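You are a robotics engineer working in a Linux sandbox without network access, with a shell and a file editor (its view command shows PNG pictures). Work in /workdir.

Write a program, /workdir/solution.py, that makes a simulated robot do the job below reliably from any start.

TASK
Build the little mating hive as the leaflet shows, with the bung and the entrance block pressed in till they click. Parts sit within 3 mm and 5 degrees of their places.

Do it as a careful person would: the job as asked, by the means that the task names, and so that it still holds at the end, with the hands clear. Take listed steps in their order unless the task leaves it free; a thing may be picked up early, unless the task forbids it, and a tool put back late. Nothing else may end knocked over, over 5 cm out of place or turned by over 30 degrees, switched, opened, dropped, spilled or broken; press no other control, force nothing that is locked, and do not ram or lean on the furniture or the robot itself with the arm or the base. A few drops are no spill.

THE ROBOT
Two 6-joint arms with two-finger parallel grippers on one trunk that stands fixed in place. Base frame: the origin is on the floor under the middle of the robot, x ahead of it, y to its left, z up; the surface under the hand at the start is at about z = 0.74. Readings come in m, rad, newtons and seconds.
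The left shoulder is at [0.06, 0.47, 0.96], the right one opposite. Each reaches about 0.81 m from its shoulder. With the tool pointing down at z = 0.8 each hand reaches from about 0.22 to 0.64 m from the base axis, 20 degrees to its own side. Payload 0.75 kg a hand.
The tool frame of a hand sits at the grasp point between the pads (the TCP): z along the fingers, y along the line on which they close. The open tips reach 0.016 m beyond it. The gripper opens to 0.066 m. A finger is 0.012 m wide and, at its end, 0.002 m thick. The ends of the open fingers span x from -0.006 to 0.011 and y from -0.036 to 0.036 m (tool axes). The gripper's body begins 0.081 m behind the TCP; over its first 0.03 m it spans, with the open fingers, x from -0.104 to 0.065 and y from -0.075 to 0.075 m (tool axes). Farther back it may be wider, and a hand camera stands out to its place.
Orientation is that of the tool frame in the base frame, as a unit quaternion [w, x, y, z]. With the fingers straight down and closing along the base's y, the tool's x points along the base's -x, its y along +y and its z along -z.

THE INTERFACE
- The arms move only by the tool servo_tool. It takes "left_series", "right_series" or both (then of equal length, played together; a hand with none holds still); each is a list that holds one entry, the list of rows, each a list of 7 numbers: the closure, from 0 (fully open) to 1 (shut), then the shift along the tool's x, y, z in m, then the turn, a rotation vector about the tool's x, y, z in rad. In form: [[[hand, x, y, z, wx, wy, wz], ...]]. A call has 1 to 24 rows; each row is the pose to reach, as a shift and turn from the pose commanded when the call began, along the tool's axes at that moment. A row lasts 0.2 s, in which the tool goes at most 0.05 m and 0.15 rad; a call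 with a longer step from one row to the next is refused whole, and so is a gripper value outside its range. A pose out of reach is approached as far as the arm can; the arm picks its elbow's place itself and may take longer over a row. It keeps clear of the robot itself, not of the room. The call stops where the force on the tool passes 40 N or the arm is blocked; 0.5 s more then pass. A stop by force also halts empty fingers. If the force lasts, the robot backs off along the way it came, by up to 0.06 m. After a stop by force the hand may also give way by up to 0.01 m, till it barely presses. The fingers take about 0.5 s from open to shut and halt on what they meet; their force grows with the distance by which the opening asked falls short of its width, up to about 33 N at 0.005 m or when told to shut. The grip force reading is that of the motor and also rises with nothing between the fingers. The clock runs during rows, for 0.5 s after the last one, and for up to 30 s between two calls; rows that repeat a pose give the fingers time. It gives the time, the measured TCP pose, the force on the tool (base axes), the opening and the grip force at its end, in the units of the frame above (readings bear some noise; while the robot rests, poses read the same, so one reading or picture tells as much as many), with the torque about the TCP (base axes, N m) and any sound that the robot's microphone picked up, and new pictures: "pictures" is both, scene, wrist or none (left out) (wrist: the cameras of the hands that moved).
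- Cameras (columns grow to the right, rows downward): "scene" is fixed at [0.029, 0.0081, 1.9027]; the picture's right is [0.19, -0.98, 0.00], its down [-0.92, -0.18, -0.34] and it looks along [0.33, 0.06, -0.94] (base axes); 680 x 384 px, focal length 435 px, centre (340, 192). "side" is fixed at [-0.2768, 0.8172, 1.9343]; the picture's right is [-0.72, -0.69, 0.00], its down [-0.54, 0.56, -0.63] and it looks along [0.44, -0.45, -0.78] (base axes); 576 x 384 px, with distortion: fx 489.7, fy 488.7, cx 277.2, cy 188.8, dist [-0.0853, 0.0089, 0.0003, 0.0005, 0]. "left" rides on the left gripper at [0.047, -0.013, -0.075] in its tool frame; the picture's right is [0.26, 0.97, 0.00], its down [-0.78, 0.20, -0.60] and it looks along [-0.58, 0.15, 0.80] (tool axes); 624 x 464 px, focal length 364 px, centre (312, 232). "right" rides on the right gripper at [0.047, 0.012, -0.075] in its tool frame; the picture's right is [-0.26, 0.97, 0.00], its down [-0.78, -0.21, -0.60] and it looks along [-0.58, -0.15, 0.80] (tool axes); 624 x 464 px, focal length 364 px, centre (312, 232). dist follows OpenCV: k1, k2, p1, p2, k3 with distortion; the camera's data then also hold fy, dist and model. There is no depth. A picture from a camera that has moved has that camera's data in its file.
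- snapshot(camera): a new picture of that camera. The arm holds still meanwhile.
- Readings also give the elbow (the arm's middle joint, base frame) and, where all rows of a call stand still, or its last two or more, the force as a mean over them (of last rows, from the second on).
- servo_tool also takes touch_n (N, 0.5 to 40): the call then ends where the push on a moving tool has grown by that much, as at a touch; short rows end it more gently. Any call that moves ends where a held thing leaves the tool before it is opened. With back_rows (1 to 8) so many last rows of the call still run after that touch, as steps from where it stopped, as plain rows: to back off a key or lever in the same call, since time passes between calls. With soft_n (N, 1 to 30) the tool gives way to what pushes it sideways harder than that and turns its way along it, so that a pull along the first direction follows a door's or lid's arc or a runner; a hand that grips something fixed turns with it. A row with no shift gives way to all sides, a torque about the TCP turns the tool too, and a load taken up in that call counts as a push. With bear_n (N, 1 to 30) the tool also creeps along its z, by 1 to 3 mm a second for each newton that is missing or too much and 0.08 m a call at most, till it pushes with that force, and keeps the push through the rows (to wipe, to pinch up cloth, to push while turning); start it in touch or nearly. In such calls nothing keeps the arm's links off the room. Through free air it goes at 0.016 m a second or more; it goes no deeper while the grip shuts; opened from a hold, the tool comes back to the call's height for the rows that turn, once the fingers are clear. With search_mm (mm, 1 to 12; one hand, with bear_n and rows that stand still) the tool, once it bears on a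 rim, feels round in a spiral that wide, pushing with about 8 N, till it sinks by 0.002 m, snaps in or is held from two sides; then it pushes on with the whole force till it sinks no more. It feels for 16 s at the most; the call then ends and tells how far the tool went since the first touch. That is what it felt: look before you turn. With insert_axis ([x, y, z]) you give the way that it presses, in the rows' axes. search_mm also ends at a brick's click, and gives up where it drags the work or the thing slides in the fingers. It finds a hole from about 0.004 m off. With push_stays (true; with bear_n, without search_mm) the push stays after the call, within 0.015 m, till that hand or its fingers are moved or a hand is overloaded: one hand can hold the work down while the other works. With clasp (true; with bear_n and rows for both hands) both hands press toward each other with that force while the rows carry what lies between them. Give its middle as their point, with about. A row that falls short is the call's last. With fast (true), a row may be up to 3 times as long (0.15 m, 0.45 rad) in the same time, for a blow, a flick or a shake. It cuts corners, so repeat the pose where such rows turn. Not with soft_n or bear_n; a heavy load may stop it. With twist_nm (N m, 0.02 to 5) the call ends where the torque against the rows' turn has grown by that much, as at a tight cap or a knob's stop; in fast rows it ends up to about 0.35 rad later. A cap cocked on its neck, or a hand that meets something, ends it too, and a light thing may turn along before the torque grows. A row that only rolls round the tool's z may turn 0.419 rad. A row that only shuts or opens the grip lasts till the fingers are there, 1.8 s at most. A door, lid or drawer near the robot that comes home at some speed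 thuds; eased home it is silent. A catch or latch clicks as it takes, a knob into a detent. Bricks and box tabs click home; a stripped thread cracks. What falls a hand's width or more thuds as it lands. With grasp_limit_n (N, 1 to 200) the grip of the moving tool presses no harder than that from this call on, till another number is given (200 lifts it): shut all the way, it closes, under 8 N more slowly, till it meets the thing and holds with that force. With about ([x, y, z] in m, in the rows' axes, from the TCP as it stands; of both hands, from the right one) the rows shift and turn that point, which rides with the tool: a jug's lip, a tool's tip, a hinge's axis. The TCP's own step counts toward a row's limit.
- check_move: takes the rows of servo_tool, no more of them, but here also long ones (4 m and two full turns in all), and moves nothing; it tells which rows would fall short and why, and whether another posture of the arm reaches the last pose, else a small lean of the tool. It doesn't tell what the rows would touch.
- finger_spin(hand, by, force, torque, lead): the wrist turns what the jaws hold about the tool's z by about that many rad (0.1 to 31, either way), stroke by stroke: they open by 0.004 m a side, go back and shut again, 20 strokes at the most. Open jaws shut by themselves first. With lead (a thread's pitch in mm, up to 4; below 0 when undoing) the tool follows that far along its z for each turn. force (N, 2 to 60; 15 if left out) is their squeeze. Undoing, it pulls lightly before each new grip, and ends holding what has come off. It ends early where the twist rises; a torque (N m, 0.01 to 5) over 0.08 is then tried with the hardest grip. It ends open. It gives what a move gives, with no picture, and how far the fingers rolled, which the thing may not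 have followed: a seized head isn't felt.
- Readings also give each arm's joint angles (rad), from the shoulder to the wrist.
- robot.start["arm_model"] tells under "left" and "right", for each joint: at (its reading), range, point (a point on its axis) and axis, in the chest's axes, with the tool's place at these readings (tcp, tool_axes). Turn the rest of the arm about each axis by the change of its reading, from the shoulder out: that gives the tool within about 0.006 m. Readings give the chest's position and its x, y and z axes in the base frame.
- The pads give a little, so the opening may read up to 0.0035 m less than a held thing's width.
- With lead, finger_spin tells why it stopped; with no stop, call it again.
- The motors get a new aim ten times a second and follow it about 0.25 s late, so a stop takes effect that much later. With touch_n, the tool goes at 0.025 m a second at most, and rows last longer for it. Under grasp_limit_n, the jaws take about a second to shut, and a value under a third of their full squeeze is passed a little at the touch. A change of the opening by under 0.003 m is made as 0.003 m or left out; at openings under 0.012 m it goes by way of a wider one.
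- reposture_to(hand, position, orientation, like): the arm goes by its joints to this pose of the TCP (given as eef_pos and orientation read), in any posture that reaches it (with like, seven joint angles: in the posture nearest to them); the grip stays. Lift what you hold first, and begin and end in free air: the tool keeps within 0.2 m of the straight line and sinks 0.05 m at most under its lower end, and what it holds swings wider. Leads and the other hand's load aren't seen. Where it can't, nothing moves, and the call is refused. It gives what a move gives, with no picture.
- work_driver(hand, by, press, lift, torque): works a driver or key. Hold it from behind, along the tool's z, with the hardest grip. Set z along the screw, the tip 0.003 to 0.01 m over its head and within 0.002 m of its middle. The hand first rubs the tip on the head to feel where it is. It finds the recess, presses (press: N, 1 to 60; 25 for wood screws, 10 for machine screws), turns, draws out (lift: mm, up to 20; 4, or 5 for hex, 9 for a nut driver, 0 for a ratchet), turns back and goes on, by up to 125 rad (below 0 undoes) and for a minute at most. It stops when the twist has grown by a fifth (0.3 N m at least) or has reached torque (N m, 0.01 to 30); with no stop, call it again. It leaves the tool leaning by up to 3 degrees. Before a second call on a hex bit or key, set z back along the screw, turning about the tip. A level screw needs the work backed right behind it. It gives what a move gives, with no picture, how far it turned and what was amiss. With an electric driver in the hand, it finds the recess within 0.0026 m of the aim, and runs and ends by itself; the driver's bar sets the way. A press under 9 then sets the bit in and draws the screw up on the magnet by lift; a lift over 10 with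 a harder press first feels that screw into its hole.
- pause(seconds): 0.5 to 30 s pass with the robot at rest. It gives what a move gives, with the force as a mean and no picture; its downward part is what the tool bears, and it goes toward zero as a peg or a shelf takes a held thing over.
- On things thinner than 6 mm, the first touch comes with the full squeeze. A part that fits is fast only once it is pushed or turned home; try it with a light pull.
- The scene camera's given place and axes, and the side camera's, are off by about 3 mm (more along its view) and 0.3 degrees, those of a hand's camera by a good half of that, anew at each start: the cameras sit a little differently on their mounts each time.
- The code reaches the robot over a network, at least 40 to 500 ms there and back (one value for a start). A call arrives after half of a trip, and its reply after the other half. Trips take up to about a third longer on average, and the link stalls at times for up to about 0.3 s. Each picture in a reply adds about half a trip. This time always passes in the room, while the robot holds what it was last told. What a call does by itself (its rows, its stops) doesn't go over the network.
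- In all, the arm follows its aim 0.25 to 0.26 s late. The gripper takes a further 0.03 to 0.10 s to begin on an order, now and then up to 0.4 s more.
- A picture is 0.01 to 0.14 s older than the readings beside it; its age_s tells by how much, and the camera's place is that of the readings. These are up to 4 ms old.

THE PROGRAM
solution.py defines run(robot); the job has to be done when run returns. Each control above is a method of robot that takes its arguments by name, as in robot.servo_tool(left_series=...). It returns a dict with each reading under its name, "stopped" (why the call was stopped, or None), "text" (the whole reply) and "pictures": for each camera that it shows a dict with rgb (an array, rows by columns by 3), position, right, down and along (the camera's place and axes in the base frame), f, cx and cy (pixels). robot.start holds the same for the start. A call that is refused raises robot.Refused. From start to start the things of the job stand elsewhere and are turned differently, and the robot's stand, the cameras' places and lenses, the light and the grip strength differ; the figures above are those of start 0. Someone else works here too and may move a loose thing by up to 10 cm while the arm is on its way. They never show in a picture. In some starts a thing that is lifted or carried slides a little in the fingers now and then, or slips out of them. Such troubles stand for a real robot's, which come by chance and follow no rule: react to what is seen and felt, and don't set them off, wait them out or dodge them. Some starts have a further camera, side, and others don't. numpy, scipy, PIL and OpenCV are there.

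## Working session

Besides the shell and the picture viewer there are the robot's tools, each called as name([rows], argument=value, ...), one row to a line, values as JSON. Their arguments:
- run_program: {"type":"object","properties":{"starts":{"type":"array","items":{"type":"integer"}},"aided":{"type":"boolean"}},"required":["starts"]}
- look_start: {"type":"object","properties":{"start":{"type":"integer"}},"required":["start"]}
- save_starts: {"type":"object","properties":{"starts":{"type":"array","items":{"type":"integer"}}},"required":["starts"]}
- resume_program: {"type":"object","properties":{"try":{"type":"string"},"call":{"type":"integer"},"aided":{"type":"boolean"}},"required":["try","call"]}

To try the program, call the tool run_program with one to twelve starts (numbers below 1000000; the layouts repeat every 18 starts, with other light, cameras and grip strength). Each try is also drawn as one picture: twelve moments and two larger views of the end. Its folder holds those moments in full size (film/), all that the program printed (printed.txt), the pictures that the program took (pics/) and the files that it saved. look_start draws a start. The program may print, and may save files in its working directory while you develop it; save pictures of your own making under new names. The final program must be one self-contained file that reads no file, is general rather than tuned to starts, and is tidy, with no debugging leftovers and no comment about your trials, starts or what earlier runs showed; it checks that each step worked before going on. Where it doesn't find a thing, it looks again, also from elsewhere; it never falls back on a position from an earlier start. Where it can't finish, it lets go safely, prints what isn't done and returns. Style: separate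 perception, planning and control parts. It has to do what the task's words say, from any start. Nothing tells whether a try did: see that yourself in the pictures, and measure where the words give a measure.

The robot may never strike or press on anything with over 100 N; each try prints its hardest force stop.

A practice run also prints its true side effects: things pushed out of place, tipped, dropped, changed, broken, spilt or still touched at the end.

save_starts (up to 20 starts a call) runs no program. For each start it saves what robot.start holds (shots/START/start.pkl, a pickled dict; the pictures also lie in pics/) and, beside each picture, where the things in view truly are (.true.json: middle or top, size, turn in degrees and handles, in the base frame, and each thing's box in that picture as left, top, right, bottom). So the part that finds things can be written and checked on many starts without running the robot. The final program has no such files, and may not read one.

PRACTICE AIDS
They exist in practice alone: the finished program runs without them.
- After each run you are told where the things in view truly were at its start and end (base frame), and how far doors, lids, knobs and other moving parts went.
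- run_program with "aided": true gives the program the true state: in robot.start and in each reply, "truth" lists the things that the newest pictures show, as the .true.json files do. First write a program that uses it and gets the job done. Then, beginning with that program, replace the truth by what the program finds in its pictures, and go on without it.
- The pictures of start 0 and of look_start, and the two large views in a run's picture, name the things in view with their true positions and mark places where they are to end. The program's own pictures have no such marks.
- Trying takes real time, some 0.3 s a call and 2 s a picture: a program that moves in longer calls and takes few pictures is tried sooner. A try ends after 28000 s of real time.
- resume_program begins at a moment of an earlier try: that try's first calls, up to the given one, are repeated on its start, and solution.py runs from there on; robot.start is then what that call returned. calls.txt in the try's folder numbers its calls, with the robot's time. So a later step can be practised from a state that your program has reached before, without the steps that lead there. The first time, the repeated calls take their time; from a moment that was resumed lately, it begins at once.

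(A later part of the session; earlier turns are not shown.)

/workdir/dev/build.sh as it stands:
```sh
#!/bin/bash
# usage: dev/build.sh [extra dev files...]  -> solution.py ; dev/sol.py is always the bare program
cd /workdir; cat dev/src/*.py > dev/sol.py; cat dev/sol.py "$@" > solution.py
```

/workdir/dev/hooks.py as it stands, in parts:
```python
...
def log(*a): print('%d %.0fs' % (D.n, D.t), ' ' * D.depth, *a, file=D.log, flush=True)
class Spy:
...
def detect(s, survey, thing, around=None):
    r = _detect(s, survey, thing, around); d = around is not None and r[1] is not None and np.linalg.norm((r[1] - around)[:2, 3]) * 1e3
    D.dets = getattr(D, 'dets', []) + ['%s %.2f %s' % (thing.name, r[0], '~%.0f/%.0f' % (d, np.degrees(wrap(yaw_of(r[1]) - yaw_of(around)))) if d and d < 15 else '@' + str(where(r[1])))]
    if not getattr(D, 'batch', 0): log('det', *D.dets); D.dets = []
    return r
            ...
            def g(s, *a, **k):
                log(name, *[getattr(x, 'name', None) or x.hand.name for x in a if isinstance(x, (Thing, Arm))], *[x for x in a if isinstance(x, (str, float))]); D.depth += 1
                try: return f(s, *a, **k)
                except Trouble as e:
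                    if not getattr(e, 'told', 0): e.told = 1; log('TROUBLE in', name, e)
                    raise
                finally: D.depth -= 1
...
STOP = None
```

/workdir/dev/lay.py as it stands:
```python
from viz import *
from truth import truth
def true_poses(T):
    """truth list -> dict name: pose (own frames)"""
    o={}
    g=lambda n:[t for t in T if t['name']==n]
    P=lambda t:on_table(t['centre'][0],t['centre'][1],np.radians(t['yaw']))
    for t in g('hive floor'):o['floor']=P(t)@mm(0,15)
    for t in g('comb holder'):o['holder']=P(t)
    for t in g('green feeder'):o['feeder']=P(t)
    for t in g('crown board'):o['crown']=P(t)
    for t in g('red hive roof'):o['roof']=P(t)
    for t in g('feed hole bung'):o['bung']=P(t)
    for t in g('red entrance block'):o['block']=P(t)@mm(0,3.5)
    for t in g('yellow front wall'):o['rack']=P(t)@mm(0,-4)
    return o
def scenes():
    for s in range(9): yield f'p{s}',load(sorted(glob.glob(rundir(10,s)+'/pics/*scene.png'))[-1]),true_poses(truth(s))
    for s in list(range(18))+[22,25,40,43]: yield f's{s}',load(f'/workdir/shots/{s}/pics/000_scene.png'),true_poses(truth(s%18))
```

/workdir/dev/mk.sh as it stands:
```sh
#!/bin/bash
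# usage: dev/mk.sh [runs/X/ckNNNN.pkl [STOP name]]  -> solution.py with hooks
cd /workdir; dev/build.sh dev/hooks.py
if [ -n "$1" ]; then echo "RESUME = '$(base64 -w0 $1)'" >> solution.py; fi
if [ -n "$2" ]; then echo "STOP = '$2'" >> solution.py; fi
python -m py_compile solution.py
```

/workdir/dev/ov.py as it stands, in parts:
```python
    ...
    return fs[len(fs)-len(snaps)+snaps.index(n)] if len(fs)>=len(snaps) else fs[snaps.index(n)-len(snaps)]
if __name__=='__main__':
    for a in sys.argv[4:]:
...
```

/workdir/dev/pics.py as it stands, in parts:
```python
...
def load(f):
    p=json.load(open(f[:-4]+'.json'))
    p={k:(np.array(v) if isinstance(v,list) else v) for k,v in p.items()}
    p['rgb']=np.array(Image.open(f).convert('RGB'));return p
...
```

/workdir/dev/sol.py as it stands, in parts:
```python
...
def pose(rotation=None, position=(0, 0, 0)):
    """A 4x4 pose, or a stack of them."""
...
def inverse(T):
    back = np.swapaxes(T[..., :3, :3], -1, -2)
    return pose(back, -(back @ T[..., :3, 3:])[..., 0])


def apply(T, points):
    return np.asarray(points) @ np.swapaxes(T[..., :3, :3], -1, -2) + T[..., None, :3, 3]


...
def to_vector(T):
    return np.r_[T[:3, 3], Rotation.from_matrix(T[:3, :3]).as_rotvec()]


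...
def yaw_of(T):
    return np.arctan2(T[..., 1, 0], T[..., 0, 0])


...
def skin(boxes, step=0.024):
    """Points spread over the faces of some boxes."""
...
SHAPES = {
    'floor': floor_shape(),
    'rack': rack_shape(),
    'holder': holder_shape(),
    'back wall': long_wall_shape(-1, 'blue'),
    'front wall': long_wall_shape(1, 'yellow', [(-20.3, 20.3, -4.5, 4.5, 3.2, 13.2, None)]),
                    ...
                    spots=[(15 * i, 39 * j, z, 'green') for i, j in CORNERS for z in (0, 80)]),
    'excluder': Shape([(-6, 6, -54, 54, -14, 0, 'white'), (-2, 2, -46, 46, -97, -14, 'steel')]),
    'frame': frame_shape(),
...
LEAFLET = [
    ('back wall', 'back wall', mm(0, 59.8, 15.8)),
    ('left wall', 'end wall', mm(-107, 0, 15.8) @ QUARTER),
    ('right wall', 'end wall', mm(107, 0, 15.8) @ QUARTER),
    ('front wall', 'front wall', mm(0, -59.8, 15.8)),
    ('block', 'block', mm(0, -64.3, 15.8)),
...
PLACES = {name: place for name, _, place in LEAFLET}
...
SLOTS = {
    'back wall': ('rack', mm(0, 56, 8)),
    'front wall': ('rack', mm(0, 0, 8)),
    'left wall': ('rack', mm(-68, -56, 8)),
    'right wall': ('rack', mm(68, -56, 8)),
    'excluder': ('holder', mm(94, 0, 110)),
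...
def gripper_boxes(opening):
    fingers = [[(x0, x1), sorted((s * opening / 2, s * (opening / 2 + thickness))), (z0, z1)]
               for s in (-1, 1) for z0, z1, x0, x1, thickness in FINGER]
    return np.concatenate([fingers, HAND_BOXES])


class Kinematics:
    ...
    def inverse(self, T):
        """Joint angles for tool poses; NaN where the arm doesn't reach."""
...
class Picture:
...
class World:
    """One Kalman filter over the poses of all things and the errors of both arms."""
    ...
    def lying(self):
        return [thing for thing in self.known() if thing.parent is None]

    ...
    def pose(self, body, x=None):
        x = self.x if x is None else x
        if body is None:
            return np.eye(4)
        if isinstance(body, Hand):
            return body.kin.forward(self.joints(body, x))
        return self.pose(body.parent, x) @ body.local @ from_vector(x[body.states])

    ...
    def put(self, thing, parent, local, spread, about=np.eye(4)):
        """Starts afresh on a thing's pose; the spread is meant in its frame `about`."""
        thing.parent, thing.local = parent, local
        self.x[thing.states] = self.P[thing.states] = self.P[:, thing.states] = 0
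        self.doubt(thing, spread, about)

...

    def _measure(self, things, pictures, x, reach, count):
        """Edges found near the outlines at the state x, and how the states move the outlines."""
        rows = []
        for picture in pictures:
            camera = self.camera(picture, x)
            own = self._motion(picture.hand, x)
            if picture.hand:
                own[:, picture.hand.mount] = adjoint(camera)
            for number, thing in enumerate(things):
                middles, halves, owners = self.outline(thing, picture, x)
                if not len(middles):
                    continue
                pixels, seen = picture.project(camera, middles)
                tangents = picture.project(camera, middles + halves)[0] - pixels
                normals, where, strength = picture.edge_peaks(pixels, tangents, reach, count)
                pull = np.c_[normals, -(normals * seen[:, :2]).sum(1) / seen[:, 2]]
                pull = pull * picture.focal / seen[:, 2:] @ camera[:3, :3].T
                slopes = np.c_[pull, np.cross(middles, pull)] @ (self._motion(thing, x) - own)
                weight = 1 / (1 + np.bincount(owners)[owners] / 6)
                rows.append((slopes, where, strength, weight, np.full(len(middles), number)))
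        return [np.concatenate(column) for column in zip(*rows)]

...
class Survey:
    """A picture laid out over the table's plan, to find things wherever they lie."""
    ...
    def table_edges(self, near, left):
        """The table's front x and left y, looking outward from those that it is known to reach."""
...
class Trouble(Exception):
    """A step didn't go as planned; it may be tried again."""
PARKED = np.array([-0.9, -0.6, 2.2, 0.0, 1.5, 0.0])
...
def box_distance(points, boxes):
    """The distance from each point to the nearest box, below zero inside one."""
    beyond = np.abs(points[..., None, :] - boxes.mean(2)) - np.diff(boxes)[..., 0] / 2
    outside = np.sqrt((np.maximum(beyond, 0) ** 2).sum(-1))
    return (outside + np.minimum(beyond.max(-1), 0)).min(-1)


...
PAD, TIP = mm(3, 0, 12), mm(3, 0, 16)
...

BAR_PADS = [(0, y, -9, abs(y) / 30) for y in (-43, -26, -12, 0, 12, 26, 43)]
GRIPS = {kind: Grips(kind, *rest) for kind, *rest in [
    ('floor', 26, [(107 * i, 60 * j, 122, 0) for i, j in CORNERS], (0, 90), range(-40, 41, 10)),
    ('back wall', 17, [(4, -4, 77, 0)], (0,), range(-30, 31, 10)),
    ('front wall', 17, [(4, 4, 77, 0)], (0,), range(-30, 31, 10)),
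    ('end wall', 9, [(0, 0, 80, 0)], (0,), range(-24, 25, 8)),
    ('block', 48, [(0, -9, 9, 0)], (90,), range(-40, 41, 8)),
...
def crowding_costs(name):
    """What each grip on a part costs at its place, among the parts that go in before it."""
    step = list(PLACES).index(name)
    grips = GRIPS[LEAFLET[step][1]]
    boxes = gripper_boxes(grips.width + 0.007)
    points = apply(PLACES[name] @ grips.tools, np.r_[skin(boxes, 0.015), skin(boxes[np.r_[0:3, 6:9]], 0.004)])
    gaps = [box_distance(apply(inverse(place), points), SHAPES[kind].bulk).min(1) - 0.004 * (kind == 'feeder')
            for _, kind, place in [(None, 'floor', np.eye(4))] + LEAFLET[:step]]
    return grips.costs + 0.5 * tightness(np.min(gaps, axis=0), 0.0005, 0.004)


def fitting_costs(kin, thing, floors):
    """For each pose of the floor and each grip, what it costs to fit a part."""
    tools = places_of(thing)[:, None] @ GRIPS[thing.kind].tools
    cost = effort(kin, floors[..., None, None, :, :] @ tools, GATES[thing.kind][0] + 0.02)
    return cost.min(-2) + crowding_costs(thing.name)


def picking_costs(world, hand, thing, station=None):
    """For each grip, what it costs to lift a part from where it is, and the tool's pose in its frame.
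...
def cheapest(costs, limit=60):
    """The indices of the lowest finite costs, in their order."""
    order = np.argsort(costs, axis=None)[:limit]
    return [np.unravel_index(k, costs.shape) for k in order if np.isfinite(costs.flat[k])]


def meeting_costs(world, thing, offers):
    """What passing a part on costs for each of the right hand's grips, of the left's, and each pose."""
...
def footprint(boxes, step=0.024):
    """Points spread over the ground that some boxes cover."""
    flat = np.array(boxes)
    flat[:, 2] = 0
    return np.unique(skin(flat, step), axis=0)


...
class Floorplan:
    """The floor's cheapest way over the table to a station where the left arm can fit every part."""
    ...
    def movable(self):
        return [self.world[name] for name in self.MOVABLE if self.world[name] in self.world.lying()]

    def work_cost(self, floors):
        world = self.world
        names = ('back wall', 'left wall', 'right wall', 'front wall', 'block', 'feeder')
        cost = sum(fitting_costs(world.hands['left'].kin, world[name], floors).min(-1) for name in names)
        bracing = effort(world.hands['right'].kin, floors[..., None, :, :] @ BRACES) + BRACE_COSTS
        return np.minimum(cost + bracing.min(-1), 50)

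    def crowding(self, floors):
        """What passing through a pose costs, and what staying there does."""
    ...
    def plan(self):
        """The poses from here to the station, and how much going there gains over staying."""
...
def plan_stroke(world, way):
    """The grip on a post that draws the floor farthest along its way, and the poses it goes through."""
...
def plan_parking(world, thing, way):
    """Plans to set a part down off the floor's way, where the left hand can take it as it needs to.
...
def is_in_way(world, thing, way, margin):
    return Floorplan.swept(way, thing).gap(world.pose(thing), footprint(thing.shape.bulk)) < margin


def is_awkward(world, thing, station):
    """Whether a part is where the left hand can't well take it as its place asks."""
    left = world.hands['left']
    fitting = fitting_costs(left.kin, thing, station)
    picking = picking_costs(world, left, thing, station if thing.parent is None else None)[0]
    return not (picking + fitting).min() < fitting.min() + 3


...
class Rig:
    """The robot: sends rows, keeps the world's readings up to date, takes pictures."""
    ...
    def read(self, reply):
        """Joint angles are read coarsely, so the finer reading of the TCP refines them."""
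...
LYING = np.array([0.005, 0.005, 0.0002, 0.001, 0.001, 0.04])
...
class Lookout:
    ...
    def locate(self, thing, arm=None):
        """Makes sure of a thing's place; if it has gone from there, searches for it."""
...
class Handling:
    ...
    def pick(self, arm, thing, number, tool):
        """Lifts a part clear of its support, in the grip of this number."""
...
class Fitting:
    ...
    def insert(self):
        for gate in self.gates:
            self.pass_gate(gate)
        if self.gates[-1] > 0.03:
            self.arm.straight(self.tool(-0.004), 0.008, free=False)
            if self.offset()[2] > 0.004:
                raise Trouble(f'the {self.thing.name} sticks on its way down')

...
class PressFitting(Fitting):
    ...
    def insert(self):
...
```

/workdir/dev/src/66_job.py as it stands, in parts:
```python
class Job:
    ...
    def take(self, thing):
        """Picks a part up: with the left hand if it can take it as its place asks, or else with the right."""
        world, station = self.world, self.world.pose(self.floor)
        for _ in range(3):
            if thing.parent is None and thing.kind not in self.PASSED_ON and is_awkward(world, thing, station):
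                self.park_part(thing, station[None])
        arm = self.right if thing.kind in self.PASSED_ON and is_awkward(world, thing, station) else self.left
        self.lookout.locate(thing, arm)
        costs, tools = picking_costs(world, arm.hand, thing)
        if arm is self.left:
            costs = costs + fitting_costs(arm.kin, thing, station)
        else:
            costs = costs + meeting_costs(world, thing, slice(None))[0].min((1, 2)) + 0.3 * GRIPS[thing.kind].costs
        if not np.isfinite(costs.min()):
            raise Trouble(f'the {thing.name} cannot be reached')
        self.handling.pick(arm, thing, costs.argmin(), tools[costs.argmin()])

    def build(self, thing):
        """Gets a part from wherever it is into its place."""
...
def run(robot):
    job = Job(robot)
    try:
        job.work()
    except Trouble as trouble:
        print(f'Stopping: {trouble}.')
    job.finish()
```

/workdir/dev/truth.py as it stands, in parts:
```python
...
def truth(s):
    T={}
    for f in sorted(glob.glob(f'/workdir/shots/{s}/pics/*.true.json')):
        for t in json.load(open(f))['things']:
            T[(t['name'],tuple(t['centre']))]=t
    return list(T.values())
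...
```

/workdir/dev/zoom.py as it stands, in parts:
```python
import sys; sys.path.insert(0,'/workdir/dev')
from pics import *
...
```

```bash
cd /workdir && cat > dev/ed.py <<'E'
def sub(p,*pairs):
    p='/workdir/dev/'+(p if '/' in p or p=='hooks.py' else 'src/'+p); s=open(p).read()
    for a,b in zip(pairs[::2],pairs[1::2]):
        assert s.count(a)==1,(p,a,s.count(a)); s=s.replace(a,b)
    open(p,'w').write(s)
E
cd dev; python - <<'E'
from ed import sub
sub('45_plans.py',"(0, y, -9, abs(y) / 30) for y in (-43, -26, -12, 0, 12, 26, 43)]","(0, y, -9 if abs(y) > 30 else -7, abs(y) / 30) for y in (-43, -22, -12, 0, 12, 22, 43)]",
"""    boxes = gripper_boxes(grips.width + 0.007)
    points = apply(PLACES[name] @ grips.tools, np.r_[skin(boxes, 0.015), skin(boxes[np.r_[0:3, 6:9]], 0.004)])
    gaps = [box_distance(apply(inverse(place), points), SHAPES[kind].bulk).min(1) - 0.004 * (kind == 'feeder')
            for _, kind, place in [(None, 'floor', np.eye(4))] + LEAFLET[:step]]
""","""    gaps = []
    for _, kind, place in [(None, 'floor', np.eye(4))] + LEAFLET[:step]:
        loose = kind == 'feeder'
        boxes = gripper_boxes(grips.width + (0.008 if loose else 0.002))
        points = np.r_[skin(boxes, 0.015), skin(boxes[np.r_[0:3, 6:9]], 0.004)]
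        points = apply(inverse(place) @ PLACES[name] @ grips.tools, points)
        gaps.append(box_distance(points, SHAPES[kind].bulk).min(1) - 0.003 * loose)
""")
E
./build.sh; cat > plan_test.py <<'E'
import sys,time;sys.path.insert(0,'/workdir/dev')
from lay import *
import sol
def mk(s):
    T=true_poses(truth(s));w=World();st=pickle.load(open(f'/workdir/shots/{s}/start.pkl','rb'))
    class R: start=st
    rig=Rig(R,w)
    for h in w.hands.values():h.q=PARKED.copy()
    for k,v in T.items():w.put(w[k],None,v,LYING)
    for m,(par,at) in SLOTS.items():w.put(w[m],w[par],at,LYING)
    P=np.concatenate([apply(w.pose(t),footprint(t.shape.bulk)) for t in w.lying()])
    p=Picture(load(sorted(glob.glob(rundir(10,s)+'/pics/*scene.png'))[-1]) if s<9 else st['pictures']['scene']);w.front_edge,w.left_edge=Survey(p,p.given).table_edges(P[:,0].min(),P[:,1].max())
    x,y=T['floor'][:2,3];w.keep_out=[np.array([(x+.175,1.2),(y-.22,y+.22),(0,1.1)])]
    return w
def plan_pick(w,h,t,c):
    p,T=picking_costs(w,h,t);k=(p+c).argmin();return (p+c)[k],k,T[k]
if __name__=='__main__':
  F=None
  for s in map(int,sys.argv[1:] or range(18)):
    t0=time.time();w=mk(s);L,Rr=w.hands['left'],w.hands['right'];log=[]
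    if F is None:F=Floorplan(w)
    F.world=w
    try:
      for it in range(16):
        way,gain=F.plan();arr=gain<.45
        if arr: way=w.pose(w['floor'])[None]
        iw=[t for t in F.movable() if is_in_way(w,t,way,0 if arr else .014) or not arr and is_awkward(w,t,way[-1])]
        if iw: t=iw[0];h,g,tool,at=plan_parking(w,t,way);t.local=at;log.append(h.name[0]+':'+t.name[:2])
        elif arr: break
        else: g,ps=plan_stroke(w,way);w['floor'].local=ps[-1];log.append('d%d'%len(ps))
      fl=w.pose(w['floor']);log.append('st %.2f %.2f %.0f w%.1f c%.1f |'%(*fl[:2,3],np.degrees(yaw_of(fl)),F.work_cost(fl),F.crowding(fl)[1]))
      for n,k,pl in LEAFLET:
        t=w[n];fit=fitting_costs(L.kin,t,fl);aw=is_awkward(w,t,fl)
        if k in('excluder','frame','roof') and aw:
            C,Ps=meeting_costs(w,t,slice(None));c,i,tool=plan_pick(w,Rr,t,C.min((1,2))+GRIPS[k].costs*.3);j=C[i].min(1).argmin();g=GRIPS[k].tools[j]
            ln=lambda g:'%.0f/%.0f'%(np.degrees(np.arccos(-g[2,2])),1e3*np.abs((g@PAD)[:2,3]).max())
            if n in('roof','excluder','frame 4') or c>3.5:log.append('%s %.1f R%s L%s'%(n[:2],c,ln(tool),ln(g)))
        else:
            c,j,tool=plan_pick(w,L,t,fit);tl=np.degrees(to_vector(inverse(GRIPS[k].tools[j])@tool)[3]);(c>2 or aw or k in ('frame','roof')) and log.append('%s%s %.1f%s'%(n[:2],'!'*aw,c,' t%.0f'%tl if abs(tl)>1 else ''))
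        w.put(t,w['floor'],pl,LYING)
    except (Trouble,IndexError) as e: log.append(repr(e))
    print(s,*log,'%.0fs'%(time.time()-t0))
E
python plan_test.py
```

```text
0 l:bl l:bu d8 st 0.40 0.20 -165 w0.8 c0.0 | ex 1.4 R44/22 L11/22 fr 2.2 t12 ro 0.8 R40/30 L20/0 11s
1 l:fe l:bl l:bu d7 st 0.36 0.20 -180 w0.6 c0.0 | ex 1.3 R44/22 L11/22 fr 2.5 t12 ro 0.6 R40/30 L20/0 3s
2 l:fe l:bl l:bl l:bu d7 d2 st 0.40 0.20 -180 w0.9 c0.0 | ex 1.3 R44/22 L11/22 fr 2.2 t12 ro 0.6 R40/30 L20/0 5s
3 l:fe l:bl l:bu d7 d1 st 0.40 0.20 -165 w0.8 c0.1 | ba 2.3 t-12 ex 1.3 R44/22 L11/22 fr 2.4 t-6 fr 1.5 t6 ro 1.8 R40/30 L20/0 4s
4 l:fe l:bl l:bu d6 d3 st 0.44 0.20 -180 w2.1 c0.1 | ba! 5.3 t22 ex 1.4 R44/22 L11/22 fr 1.0 R44/43 L11/0 ro 0.6 R40/30 L20/0 4s
5 l:cr l:bl d8 st 0.42 0.16 -165 w1.1 c0.0 | ba! 5.5 t-22 ex 1.4 R44/12 L22/22 fr 1.0 R44/43 L11/0 bu! 0.6 ro 0.9 R30/30 L40/0 3s
6 l:fe l:bl l:bu d4 d4 d4 st 0.40 0.20 -180 w0.9 c0.0 | ex 1.4 R44/22 L11/22 fr 1.0 R44/43 L11/0 ro 0.6 R40/30 L20/0 4s
7 l:fe l:bl l:bu d7 st 0.40 0.16 -165 w0.9 c0.0 | ba! 5.7 t-22 fr 2.1 t12 ex 1.4 R44/12 L22/22 fr 1.0 R44/43 L11/0 ro 0.6 R40/30 L20/0 4s
8 l:fe l:bl l:bu d4 d4 d3 st 0.38 0.16 -180 w0.8 c0.2 | ba! 3.6 t17 ex 1.4 R44/12 L22/22 fr 1.0 R44/43 L11/0 ro 0.6 R40/30 L20/0 4s
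9 l:fe l:bl l:bu d10 st 0.38 0.10 -180 w1.9 c0.3 | ba 2.3 t-12 ex 1.4 R44/12 L22/22 fr 1.0 R44/43 L11/0 ro 0.6 R40/30 L20/0 3s
10 l:fe l:bl l:bu d8 d2 st 0.34 0.10 -180 w0.9 c0.1 | ex 1.4 R44/12 L22/22 fr 1.0 R44/43 L11/0 ro 0.6 R40/30 L20/0 3s
11 l:fe l:fe l:bl l:bu d4 d3 st 0.34 0.16 -180 w0.6 c0.1 | ex 1.4 R44/12 L22/22 fr 1.0 R44/43 L11/0 ro 0.6 R40/30 L20/0 3s
12 l:fe l:bl l:bu d5 d3 st 0.34 0.12 -180 w0.7 c0.0 | ex 1.4 R44/12 L22/22 fr 1.0 R44/43 L11/0 ro 0.6 R40/30 L20/0 4s
13 l:cr r:fe l:fe l:bl r:bu d4 d4 d6 st 0.42 0.14 -180 w2.9 c1.6 | ba! 4.0 t17 le 2.2 ex 1.4 R44/12 L22/22 fr 1.1 R44/43 L11/0 ro 1.9 R40/30 L20/0 5s
14 l:fe l:bl l:bu d4 d4 d3 st 0.38 0.18 -165 w0.7 c0.0 | ex 1.4 R44/12 L22/22 fr 2.7 t12 ro 0.6 R40/30 L20/0 3s
15 l:fe l:bl l:bu d4 d4 d1 st 0.36 0.08 -165 w1.9 c0.3 | ex 1.4 R44/12 L22/22 fr 1.1 R44/22 L22/12 ro 1.6 R40/30 L20/0 4s
16 r:fe l:cr l:bl d11 st 0.36 0.18 -180 w0.6 c0.0 | ex 1.4 R44/12 L22/22 fr 1.0 R44/43 L11/0 ro 1.4 R20/45 L40/0 3s
17 l:bl l:bu d4 d3 st 0.34 0.16 -180 w0.6 c0.0 | ex 1.4 R44/12 L22/22 fr 1.0 R44/43 L11/0 ro 0.6 R40/30 L20/0 2s
```

```bash
cd /workdir/dev && python - <<'E'
from ed import sub
sub('66_job.py',"""        arm = self.right if thing.kind in self.PASSED_ON and is_awkward(world, thing, station) else self.left
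        self.lookout.locate(thing, arm)
        costs, tools = picking_costs(world, arm.hand, thing)
        if arm is self.left:
            costs = costs + fitting_costs(arm.kin, thing, station)
        else:
            costs = costs + meeting_costs(world, thing, slice(None))[0].min((1, 2)) + 0.3 * GRIPS[thing.kind].costs
        if not np.isfinite(costs.min()):
            raise Trouble(f'the {thing.name} cannot be reached')
        self.handling.pick(arm, thing, costs.argmin(), tools[costs.argmin()])
""","""        onward = {self.left: fitting_costs(self.left.kin, thing, station)}
        if thing.kind in self.PASSED_ON:
            onward[self.right] = meeting_costs(world, thing, slice(None))[0].min((1, 2)) + 0.3 * GRIPS[thing.kind].costs
        arm = min(onward, key=lambda arm: (picking_costs(world, arm.hand, thing)[0] + onward[arm]).min())
        self.lookout.locate(thing, arm)
        costs, tools = picking_costs(world, arm.hand, thing)
        for number, in cheapest(costs + onward[arm], 1):
            return self.handling.pick(arm, thing, number, tools[number])
        raise Trouble(f'the {thing.name} cannot be reached')
""")
E
cat > /workdir/dev/sm.sh <<'E'
#!/bin/bash
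# usage: sm.sh RUN [START] : short summary of logs
for d in /workdir/runs/$(printf %03d $1)_start${2:-*}; do echo "== $(basename $d) offers $(grep -c ' offer ' $d/log.txt) FAILs $(grep -c ' FAIL' $d/log.txt)"; grep -E "TROUBLE|!!|CRASH|END|STATION|Error" $d/log.txt | grep -v "\['heard: snap'\]" | cut -c1-${W:-190} | sed 's/  */ /g' | head -${N:-14}; done
E
chmod +x sm.sh; ./mk.sh
```

```text
(no output)
```

run_program(starts=[0,4])

```text
start 0: the program ran to its end; ended at 1116 s after 785 calls; force stops 0; side effects: none; picture: runs/023_start0/film.png
truly, at the start (base frame, m): hive floor middle [0.555, 0.15, 0.81], turned -141.0 degrees; blue back wall middle [0.607, 0.489, 0.798], turned -89.0 degrees; white end wall middle [0.497, 0.554, 0.798], turned -89.0 degrees; white end wall middle [0.501, 0.418, 0.798], turned -89.0 degrees; yellow front wall middle [0.559, 0.488, 0.798], turned -89.0 degrees; green feeder middle [0.326, 0.023, 0.788], turned 17.0 degrees; white queen excluder middle [0.35, -0.269, 0.801], turned -86.0 degrees; small comb frame middle [0.336, -0.081, 0.805], turned -86.0 degrees; small comb frame middle [0.339, -0.128, 0.805], turned -86.0 degrees; small comb frame middle [0.343, -0.175, 0.805], turned -86.0 degrees; small comb frame middle [0.346, -0.222, 0.805], turned -86.0 degrees; crown board middle [0.376, 0.511, 0.751], turned 82.0 degrees; red hive roof middle [0.628, -0.236, 0.763], turned -98.0 degrees; red entrance block middle [0.299, 0.298, 0.748], turned -77.0 degrees; feed hole bung middle [0.347, 0.189, 0.751], turned -40.0 degrees; comb holder middle [0.343, -0.175, 0.788], turned -86.0 degrees
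truly, at the end (base frame, m): hive floor middle [0.4, 0.216, 0.81], turned -163.0 degrees; blue back wall middle [0.422, 0.149, 0.806], turned -163.0 degrees; white end wall middle [0.506, 0.234, 0.806], turned -73.0 degrees; white end wall middle [0.303, 0.171, 0.806], turned -73.0 degrees; yellow front wall middle [0.389, 0.255, 0.806], turned -163.0 degrees; green feeder middle [0.331, 0.178, 0.804], turned -163.0 degrees; white queen excluder middle [0.36, 0.188, 0.805], turned -162.0 degrees; small comb frame middle [0.386, 0.195, 0.809], turned -163.0 degrees; small comb frame middle [0.417, 0.206, 0.809], turned 18.0 degrees; small comb frame middle [0.448, 0.215, 0.809], turned 17.0 degrees; small comb frame middle [0.48, 0.225, 0.809], turned 17.0 degrees; crown board middle [0.405, 0.203, 0.867], turned -163.0 degrees; red hive roof middle [0.405, 0.202, 0.885], turned 18.0 degrees; red entrance block middle [0.385, 0.266, 0.764], turned -163.0 degrees
the bung is not seen in the fingers.
The hive is built.

start 4: the program ran to its end; ended at 1164 s after 842 calls; force stops 0; side effects: none; picture: runs/023_start4/film.png
truly, at the start (base frame, m): hive floor middle [0.612, 0.131, 0.81], turned -96.0 degrees; blue back wall middle [0.706, 0.491, 0.798], turned -80.0 degrees; white end wall middle [0.588, 0.539, 0.798], turned -80.0 degrees; white end wall middle [0.611, 0.405, 0.798], turned -80.0 degrees; yellow front wall middle [0.659, 0.483, 0.798], turned -80.0 degrees; green feeder middle [0.386, 0.105, 0.788], turned 132.0 degrees; white queen excluder middle [0.419, -0.275, 0.801], turned -88.0 degrees; small comb frame middle [0.412, -0.087, 0.805], turned -88.0 degrees; small comb frame middle [0.414, -0.134, 0.805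], turned -88.0 degrees; small comb frame middle [0.415, -0.181, 0.805], turned -88.0 degrees; small comb frame middle [0.417, -0.228, 0.805], turned -88.0 degrees; crown board middle [0.436, 0.517, 0.751], turned -82.0 degrees; red hive roof middle [0.631, -0.173, 0.763], turned -180.0 degrees; red entrance block middle [0.417, 0.219, 0.748], turned -101.0 degrees; feed hole bung middle [0.629, 0.305, 0.751], turned 168.0 degrees; comb holder middle [0.415, -0.181, 0.788], turned -88.0 degrees
truly, at the end (base frame, m): hive floor middle [0.424, 0.225, 0.81], turned -177.0 degrees; blue back wall middle [0.428, 0.155, 0.806], turned -177.0 degrees; white end wall middle [0.532, 0.217, 0.806], turned -87.0 degrees; white end wall middle [0.318, 0.205, 0.806], turned -87.0 degrees; yellow front wall middle [0.422, 0.265, 0.806], turned -177.0 degrees; green feeder middle [0.348, 0.204, 0.804], turned 4.0 degrees; white queen excluder middle [0.378, 0.207, 0.805], turned -177.0 degrees; small comb frame middle [0.404, 0.209, 0.809], turned -176.0 degrees; small comb frame middle [0.437, 0.211, 0.809], turned 3.0 degrees; small comb frame middle [0.47, 0.212, 0.809], turned 3.0 degrees; small comb frame middle [0.503, 0.215, 0.809], turned 3.0 degrees; crown board middle [0.424, 0.211, 0.867], turned -177.0 degrees; red hive roof middle [0.424, 0.21, 0.885], turned 3.0 degrees; red entrance block middle [0.421, 0.277, 0.764], turned -177.0 degrees; feed hole bung middle [0.346, 0.206, 0.867], turned 15.0 degrees
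the roof is not under the hand.
The hive is built.
```

```bash
cd /workdir; ls runs/023_start0 | grep -v '^o0\|^ck\|^w0'; dev/sm.sh 23; grep -h "DONE\|press " runs/023_start*/log.txt | sed 's/  */ /g' | cut -c1-330; grep -h " FAIL" runs/023_start*/log.txt | sed 's/  */ /g'| cut -c1-200
```

```text
calls.txt
film
film.png
log.txt
pics
printed.txt
rec.pkl
solution.py
== 023_start0 offers 23 FAILs 5
62 122s STATION 400 205 -163 1.0
637 890s !! MOVED holder 342 -176 -86 -> 305 -82 -86
696 986s TROUBLE in offer the bung is not seen in the fingers
785 1116s END cpu 121 []
== 023_start4 offers 22 FAILs 4
107 178s STATION 438 205 -178 1.9
783 1056s TROUBLE in pick the roof is not under the hand
842 1164s END cpu 139 []
98 172s DONE back wall [ 0.6 -0.3 0.2] misfit 0.29 hive 400 204 -163
133 223s DONE left wall [ 0. -0.6 -0.2] misfit 0.22 hive 399 204 -163
168 270s DONE right wall [-0. -0.5 -0.1] misfit 0.20 hive 399 204 -163
228 332s DONE front wall [ 0. -0.3 0.1] misfit 0.12 hive 401 205 -163
277 396s press 0.5 [-7 -5] | 0.3 [-12 2] | 1.5 [-14 5] | 2.1 [-16 6] | 2.2 [-19 18] | 2.5 [-24 17] | 2.6 [-30 20] | 3.5 [-32 18]snap | 3.7 [1 5]
283 402s DONE block [ 0.2 -0.5 -0.3] misfit 0.23 hive 405 201 -163
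333 467s DONE feeder [-0.9 0.7 0.2] misfit 0.39 hive 404 201 -163
395 555s DONE excluder [0.4 0. 0. ] misfit 0.18 hive 404 201 -163 feeder [78.1 1.2 15.7]
458 644s DONE frame 1 [-0.9 0.5 -0.1] misfit 0.49 hive 405 201 -163
521 731s DONE frame 2 [-0. 0.1 -0.3] misfit 0.22 hive 405 201 -163
578 814s DONE frame 3 [-0.5 -0.9 0. ] misfit 0.41 hive 405 201 -163
636 890s DONE frame 4 [-0.3 0.6 -0.1] misfit 0.30 hive 405 201 -163 feeder [78.1 1. 15.7]
673 945s DONE crown [-0. -0.2 0.7] misfit 0.29 hive 405 201 -163
723 1016s press 0.3 [-7 4] | 0.5 [-9 3] | 0.7 [-10 2] | 1.0 [-19 3] | 1.4 [-21 3] | 2.8 [-21 3] | 4.1 [-21 3]snap | 4.1 [5 2]
728 1020s DONE bung [-0. -1. 0.7] misfit 0.47 hive 405 201 -163
781 1099s DONE roof [ 0. 0.3 -0.3] misfit 0.19 hive 405 202 -162
158 246s DONE back wall [ 1. -0.1 0.4] misfit 0.40 hive 437 206 -178
203 296s DONE left wall [ 0. -0.1 0. ] misfit 0.04 hive 434 208 -178
238 339s DONE right wall [-0. -0.2 -0.2] misfit 0.12 hive 432 207 -178
291 403s DONE front wall [0.7 0.2 0.2] misfit 0.33 hive 428 211 -177
327 462s press 1.2 [-2 12] | 2.3 [-6 11] | 2.4 [-10 20] | 2.5 [-11 14]snap | 2.2 [2 7]
333 468s DONE block [-0.3 0.6 -0.5] misfit 0.31 hive 427 211 -177
386 529s DONE feeder [-0. 1.7 -0.3] misfit 0.64 hive 428 211 -177
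448 616s DONE excluder [0.4 0.2 0.1] misfit 0.19 hive 427 211 -176 feeder [78.4 2. 15.7]
509 703s DONE frame 1 [-0.1 -0.1 -0. ] misfit 0.09 hive 428 212 -177
572 788s DONE frame 2 [ 0. 1. -0.1] misfit 0.40 hive 428 211 -176
635 867s DONE frame 3 [0.1 0.2 0. ] misfit 0.12 hive 429 211 -176
700 948s DONE frame 4 [ 0.2 0.1 -0.1] misfit 0.11 hive 428 212 -176 feeder [78.7 1.7 15.4]
737 994s DONE crown [1.1 0.4 0.6] misfit 0.52 hive 428 212 -176
773 1042s press 0.2 [-11 2] | 0.5 [-11 2] | 0.4 [-12 3] | 0.5 [-16 2] | 0.8 [-18 3] | 1.0 [-24 3] | 4.1 [-21 2]snap | 4.0 [-2 3]
778 1046s DONE bung [ 1.3 -0.5 0.2] misfit 0.53 hive 427 212 -176
837 1142s DONE roof [ 0.8 0.2 -0.4] misfit 0.36 hive 427 212 -176
21 50s FAIL block [21] 0.70 chi 2/6 bl0.70x44 
65 130s FAIL back wall [65] 0.58 chi 14/22 ba0.50x137 ra0.80x61 le0.31x32 fr0.75x71 
256 374s FAIL floor [256] 0.54 chi 3/4 fl0.33x11 fr0.61x27 
291 420s FAIL feeder [291] 0.68 chi 3/6 fe0.68x78 
696 986s FAIL bung [695, 696] 0.67 chi 0/6 bu0.67x42 
273 385s FAIL floor [272, 273] 0.63 chi 50/15 fl0.51x186 ba0.90x62 ri0.53x18 
546 764s FAIL frame 2 [545, 546] 0.67 chi 4/7 fr0.67x116 
578 802s FAIL frame 3 [578] 0.73 chi 10/13 fr0.62x63 ho0.88x115 
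783 1056s FAIL roof [783] 0.64 chi 2/5 ro0.64x90 
```

```bash
cd /workdir && grep -h "glance\| det " runs/023_start4/log.txt | sed 's/  */ /g'| cut -c1-220; cat runs/023_start0/printed.txt; ls runs/023_start0/film; du -sh runs; df -h /workdir | tail -1
```

```text
4 13s det roof 0.82 @635 -175 -180
4 13s det rack 0.56 @656 482 -82
4 13s det holder 0.65 @422 -184 -89
4 13s det floor 0.57 @632 128 -95
4 13s det crown 0.55 @437 515 -83
4 13s det feeder 0.67 @389 104 -49
4 13s det block 0.60 @422 218 -105
4 13s det bung 0.85 @629 305 -23
8 23s glance rack 0.56 @656 482 -82, holder 0.66 @422 -184 -89, feeder 0.67 @389 104 -49, roof 0.83 @635 -175 -180
30 54s glance floor 0.57 ~4/1, rack 0.56 ~3/2, holder 0.68 @422 -184 -89, block 0.61 ~0/0, crown 0.59 @437 515 -83, bung 0.84 ~3/-52, roof 0.81 ~0/0
49 83s glance floor 0.57 ~3/1, rack 0.55 ~3/2, holder 0.66 ~0/0, bung 0.83 ~3/8, roof 0.82 ~0/0
73 119s glance floor 0.56 ~3/1, rack 0.55 ~3/2, holder 0.66 ~0/0, roof 0.82 ~0/0
92 152s glance holder 0.65 ~0/0, block 0.64 ~5/-0, feeder 0.46 @377 677 -95, bung 0.22 @509 650 -15, roof 0.82 ~0/0
107 178s glance rack 0.56 ~0/0, holder 0.67 ~0/0, block 0.67 ~5/-0, feeder 0.44 @377 677 -108, crown 0.61 ~0/-0, bung 0.22 @581 608 -8, roof 0.82 ~0/0
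108 178s glance rack 0.56 ~3/2, holder 0.67 ~0/0, block 0.68 ~5/-0, feeder 0.46 @377 677 -108, crown 0.60 ~0/-0, bung 0.23 @581 608 105, roof 0.82 ~0/0
159 246s glance rack 0.54 ~2/0, block 0.62 ~5/-0, feeder 0.47 @377 677 -108, crown 0.58 ~0/0, bung 0.20 @581 608 82
204 296s glance rack 0.55 ~2/0, block 0.60 ~5/-0, feeder 0.46 @377 677 -95, bung 0.16 @518 653 105
239 339s glance rack 0.52 ~2/-180, block 0.65 ~5/-0, feeder 0.45 @377 677 -95, crown 0.59 ~0/0, bung 0.20 @512 647 -30, roof 0.82 ~0/-0
292 403s glance rack 0.60 ~11/3, block 0.65 ~5/-0, feeder 0.45 @377 677 -108, crown 0.59 ~0/0, bung 0.16 @518 653 105, roof 0.82 ~0/-0
334 468s glance floor 0.53 ~2/1, rack 0.53 ~10/3, feeder 0.44 @377 677 -108, bung 0.11 @557 566 165, roof 0.81 ~0/180
387 529s glance rack 0.62 ~10/3, crown 0.59 ~0/0, bung 0.14 @557 563 37, roof 0.82 ~0/-0
449 616s glance rack 0.60 ~10/3, crown 0.58 ~0/0, bung 0.13 @668 620 97
510 703s glance rack 0.55 ~10/3, crown 0.55 ~0/0, bung 0.09 @557 563 52
573 788s glance rack 0.61 ~10/3, crown 0.59 ~0/0, bung 0.12 @557 563 -60
636 867s glance rack 0.63 ~10/3, crown 0.59 ~0/0, bung 0.13 @557 563 -75
701 948s glance rack 0.63 ~10/3, crown 0.59 ~0/0, bung 0.15 @668 620 -60
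738 994s glance rack 0.62 ~10/3, bung 0.14 @557 563 172
779 1046s glance rack 0.63 ~10/3, roof 0.82 ~0/-0
783 1056s det roof 0.20 @665 -169 -180
787 1063s glance rack 0.62 ~10/3
the bung is not seen in the fingers.
The hive is built.
00_0s.png
01_45s.png
02_89s.png
03_134s.png
04_208s.png
05_300s.png
06_468s.png
07_556s.png
08_683s.png
09_815s.png
10_946s.png
11_1116s.png
824M	runs
/dev/vda        252G  2.8G   79G   4% /
```

```bash
cd /workdir; wc -l dev/src/*.py; ls runs | tail -8
```

```text
   104 dev/src/10_geometry.py
   240 dev/src/20_models.py
   321 dev/src/30_perception.py
   123 dev/src/35_survey.py
   133 dev/src/40_planning.py
   384 dev/src/45_plans.py
   185 dev/src/50_control.py
   194 dev/src/60_lookout.py
   145 dev/src/62_handling.py
   240 dev/src/64_fitting.py
   168 dev/src/66_job.py
  2237 total
017_start1
018_start1
019_start1
020_start1
021_start1
022_start1
023_start0
023_start4
```

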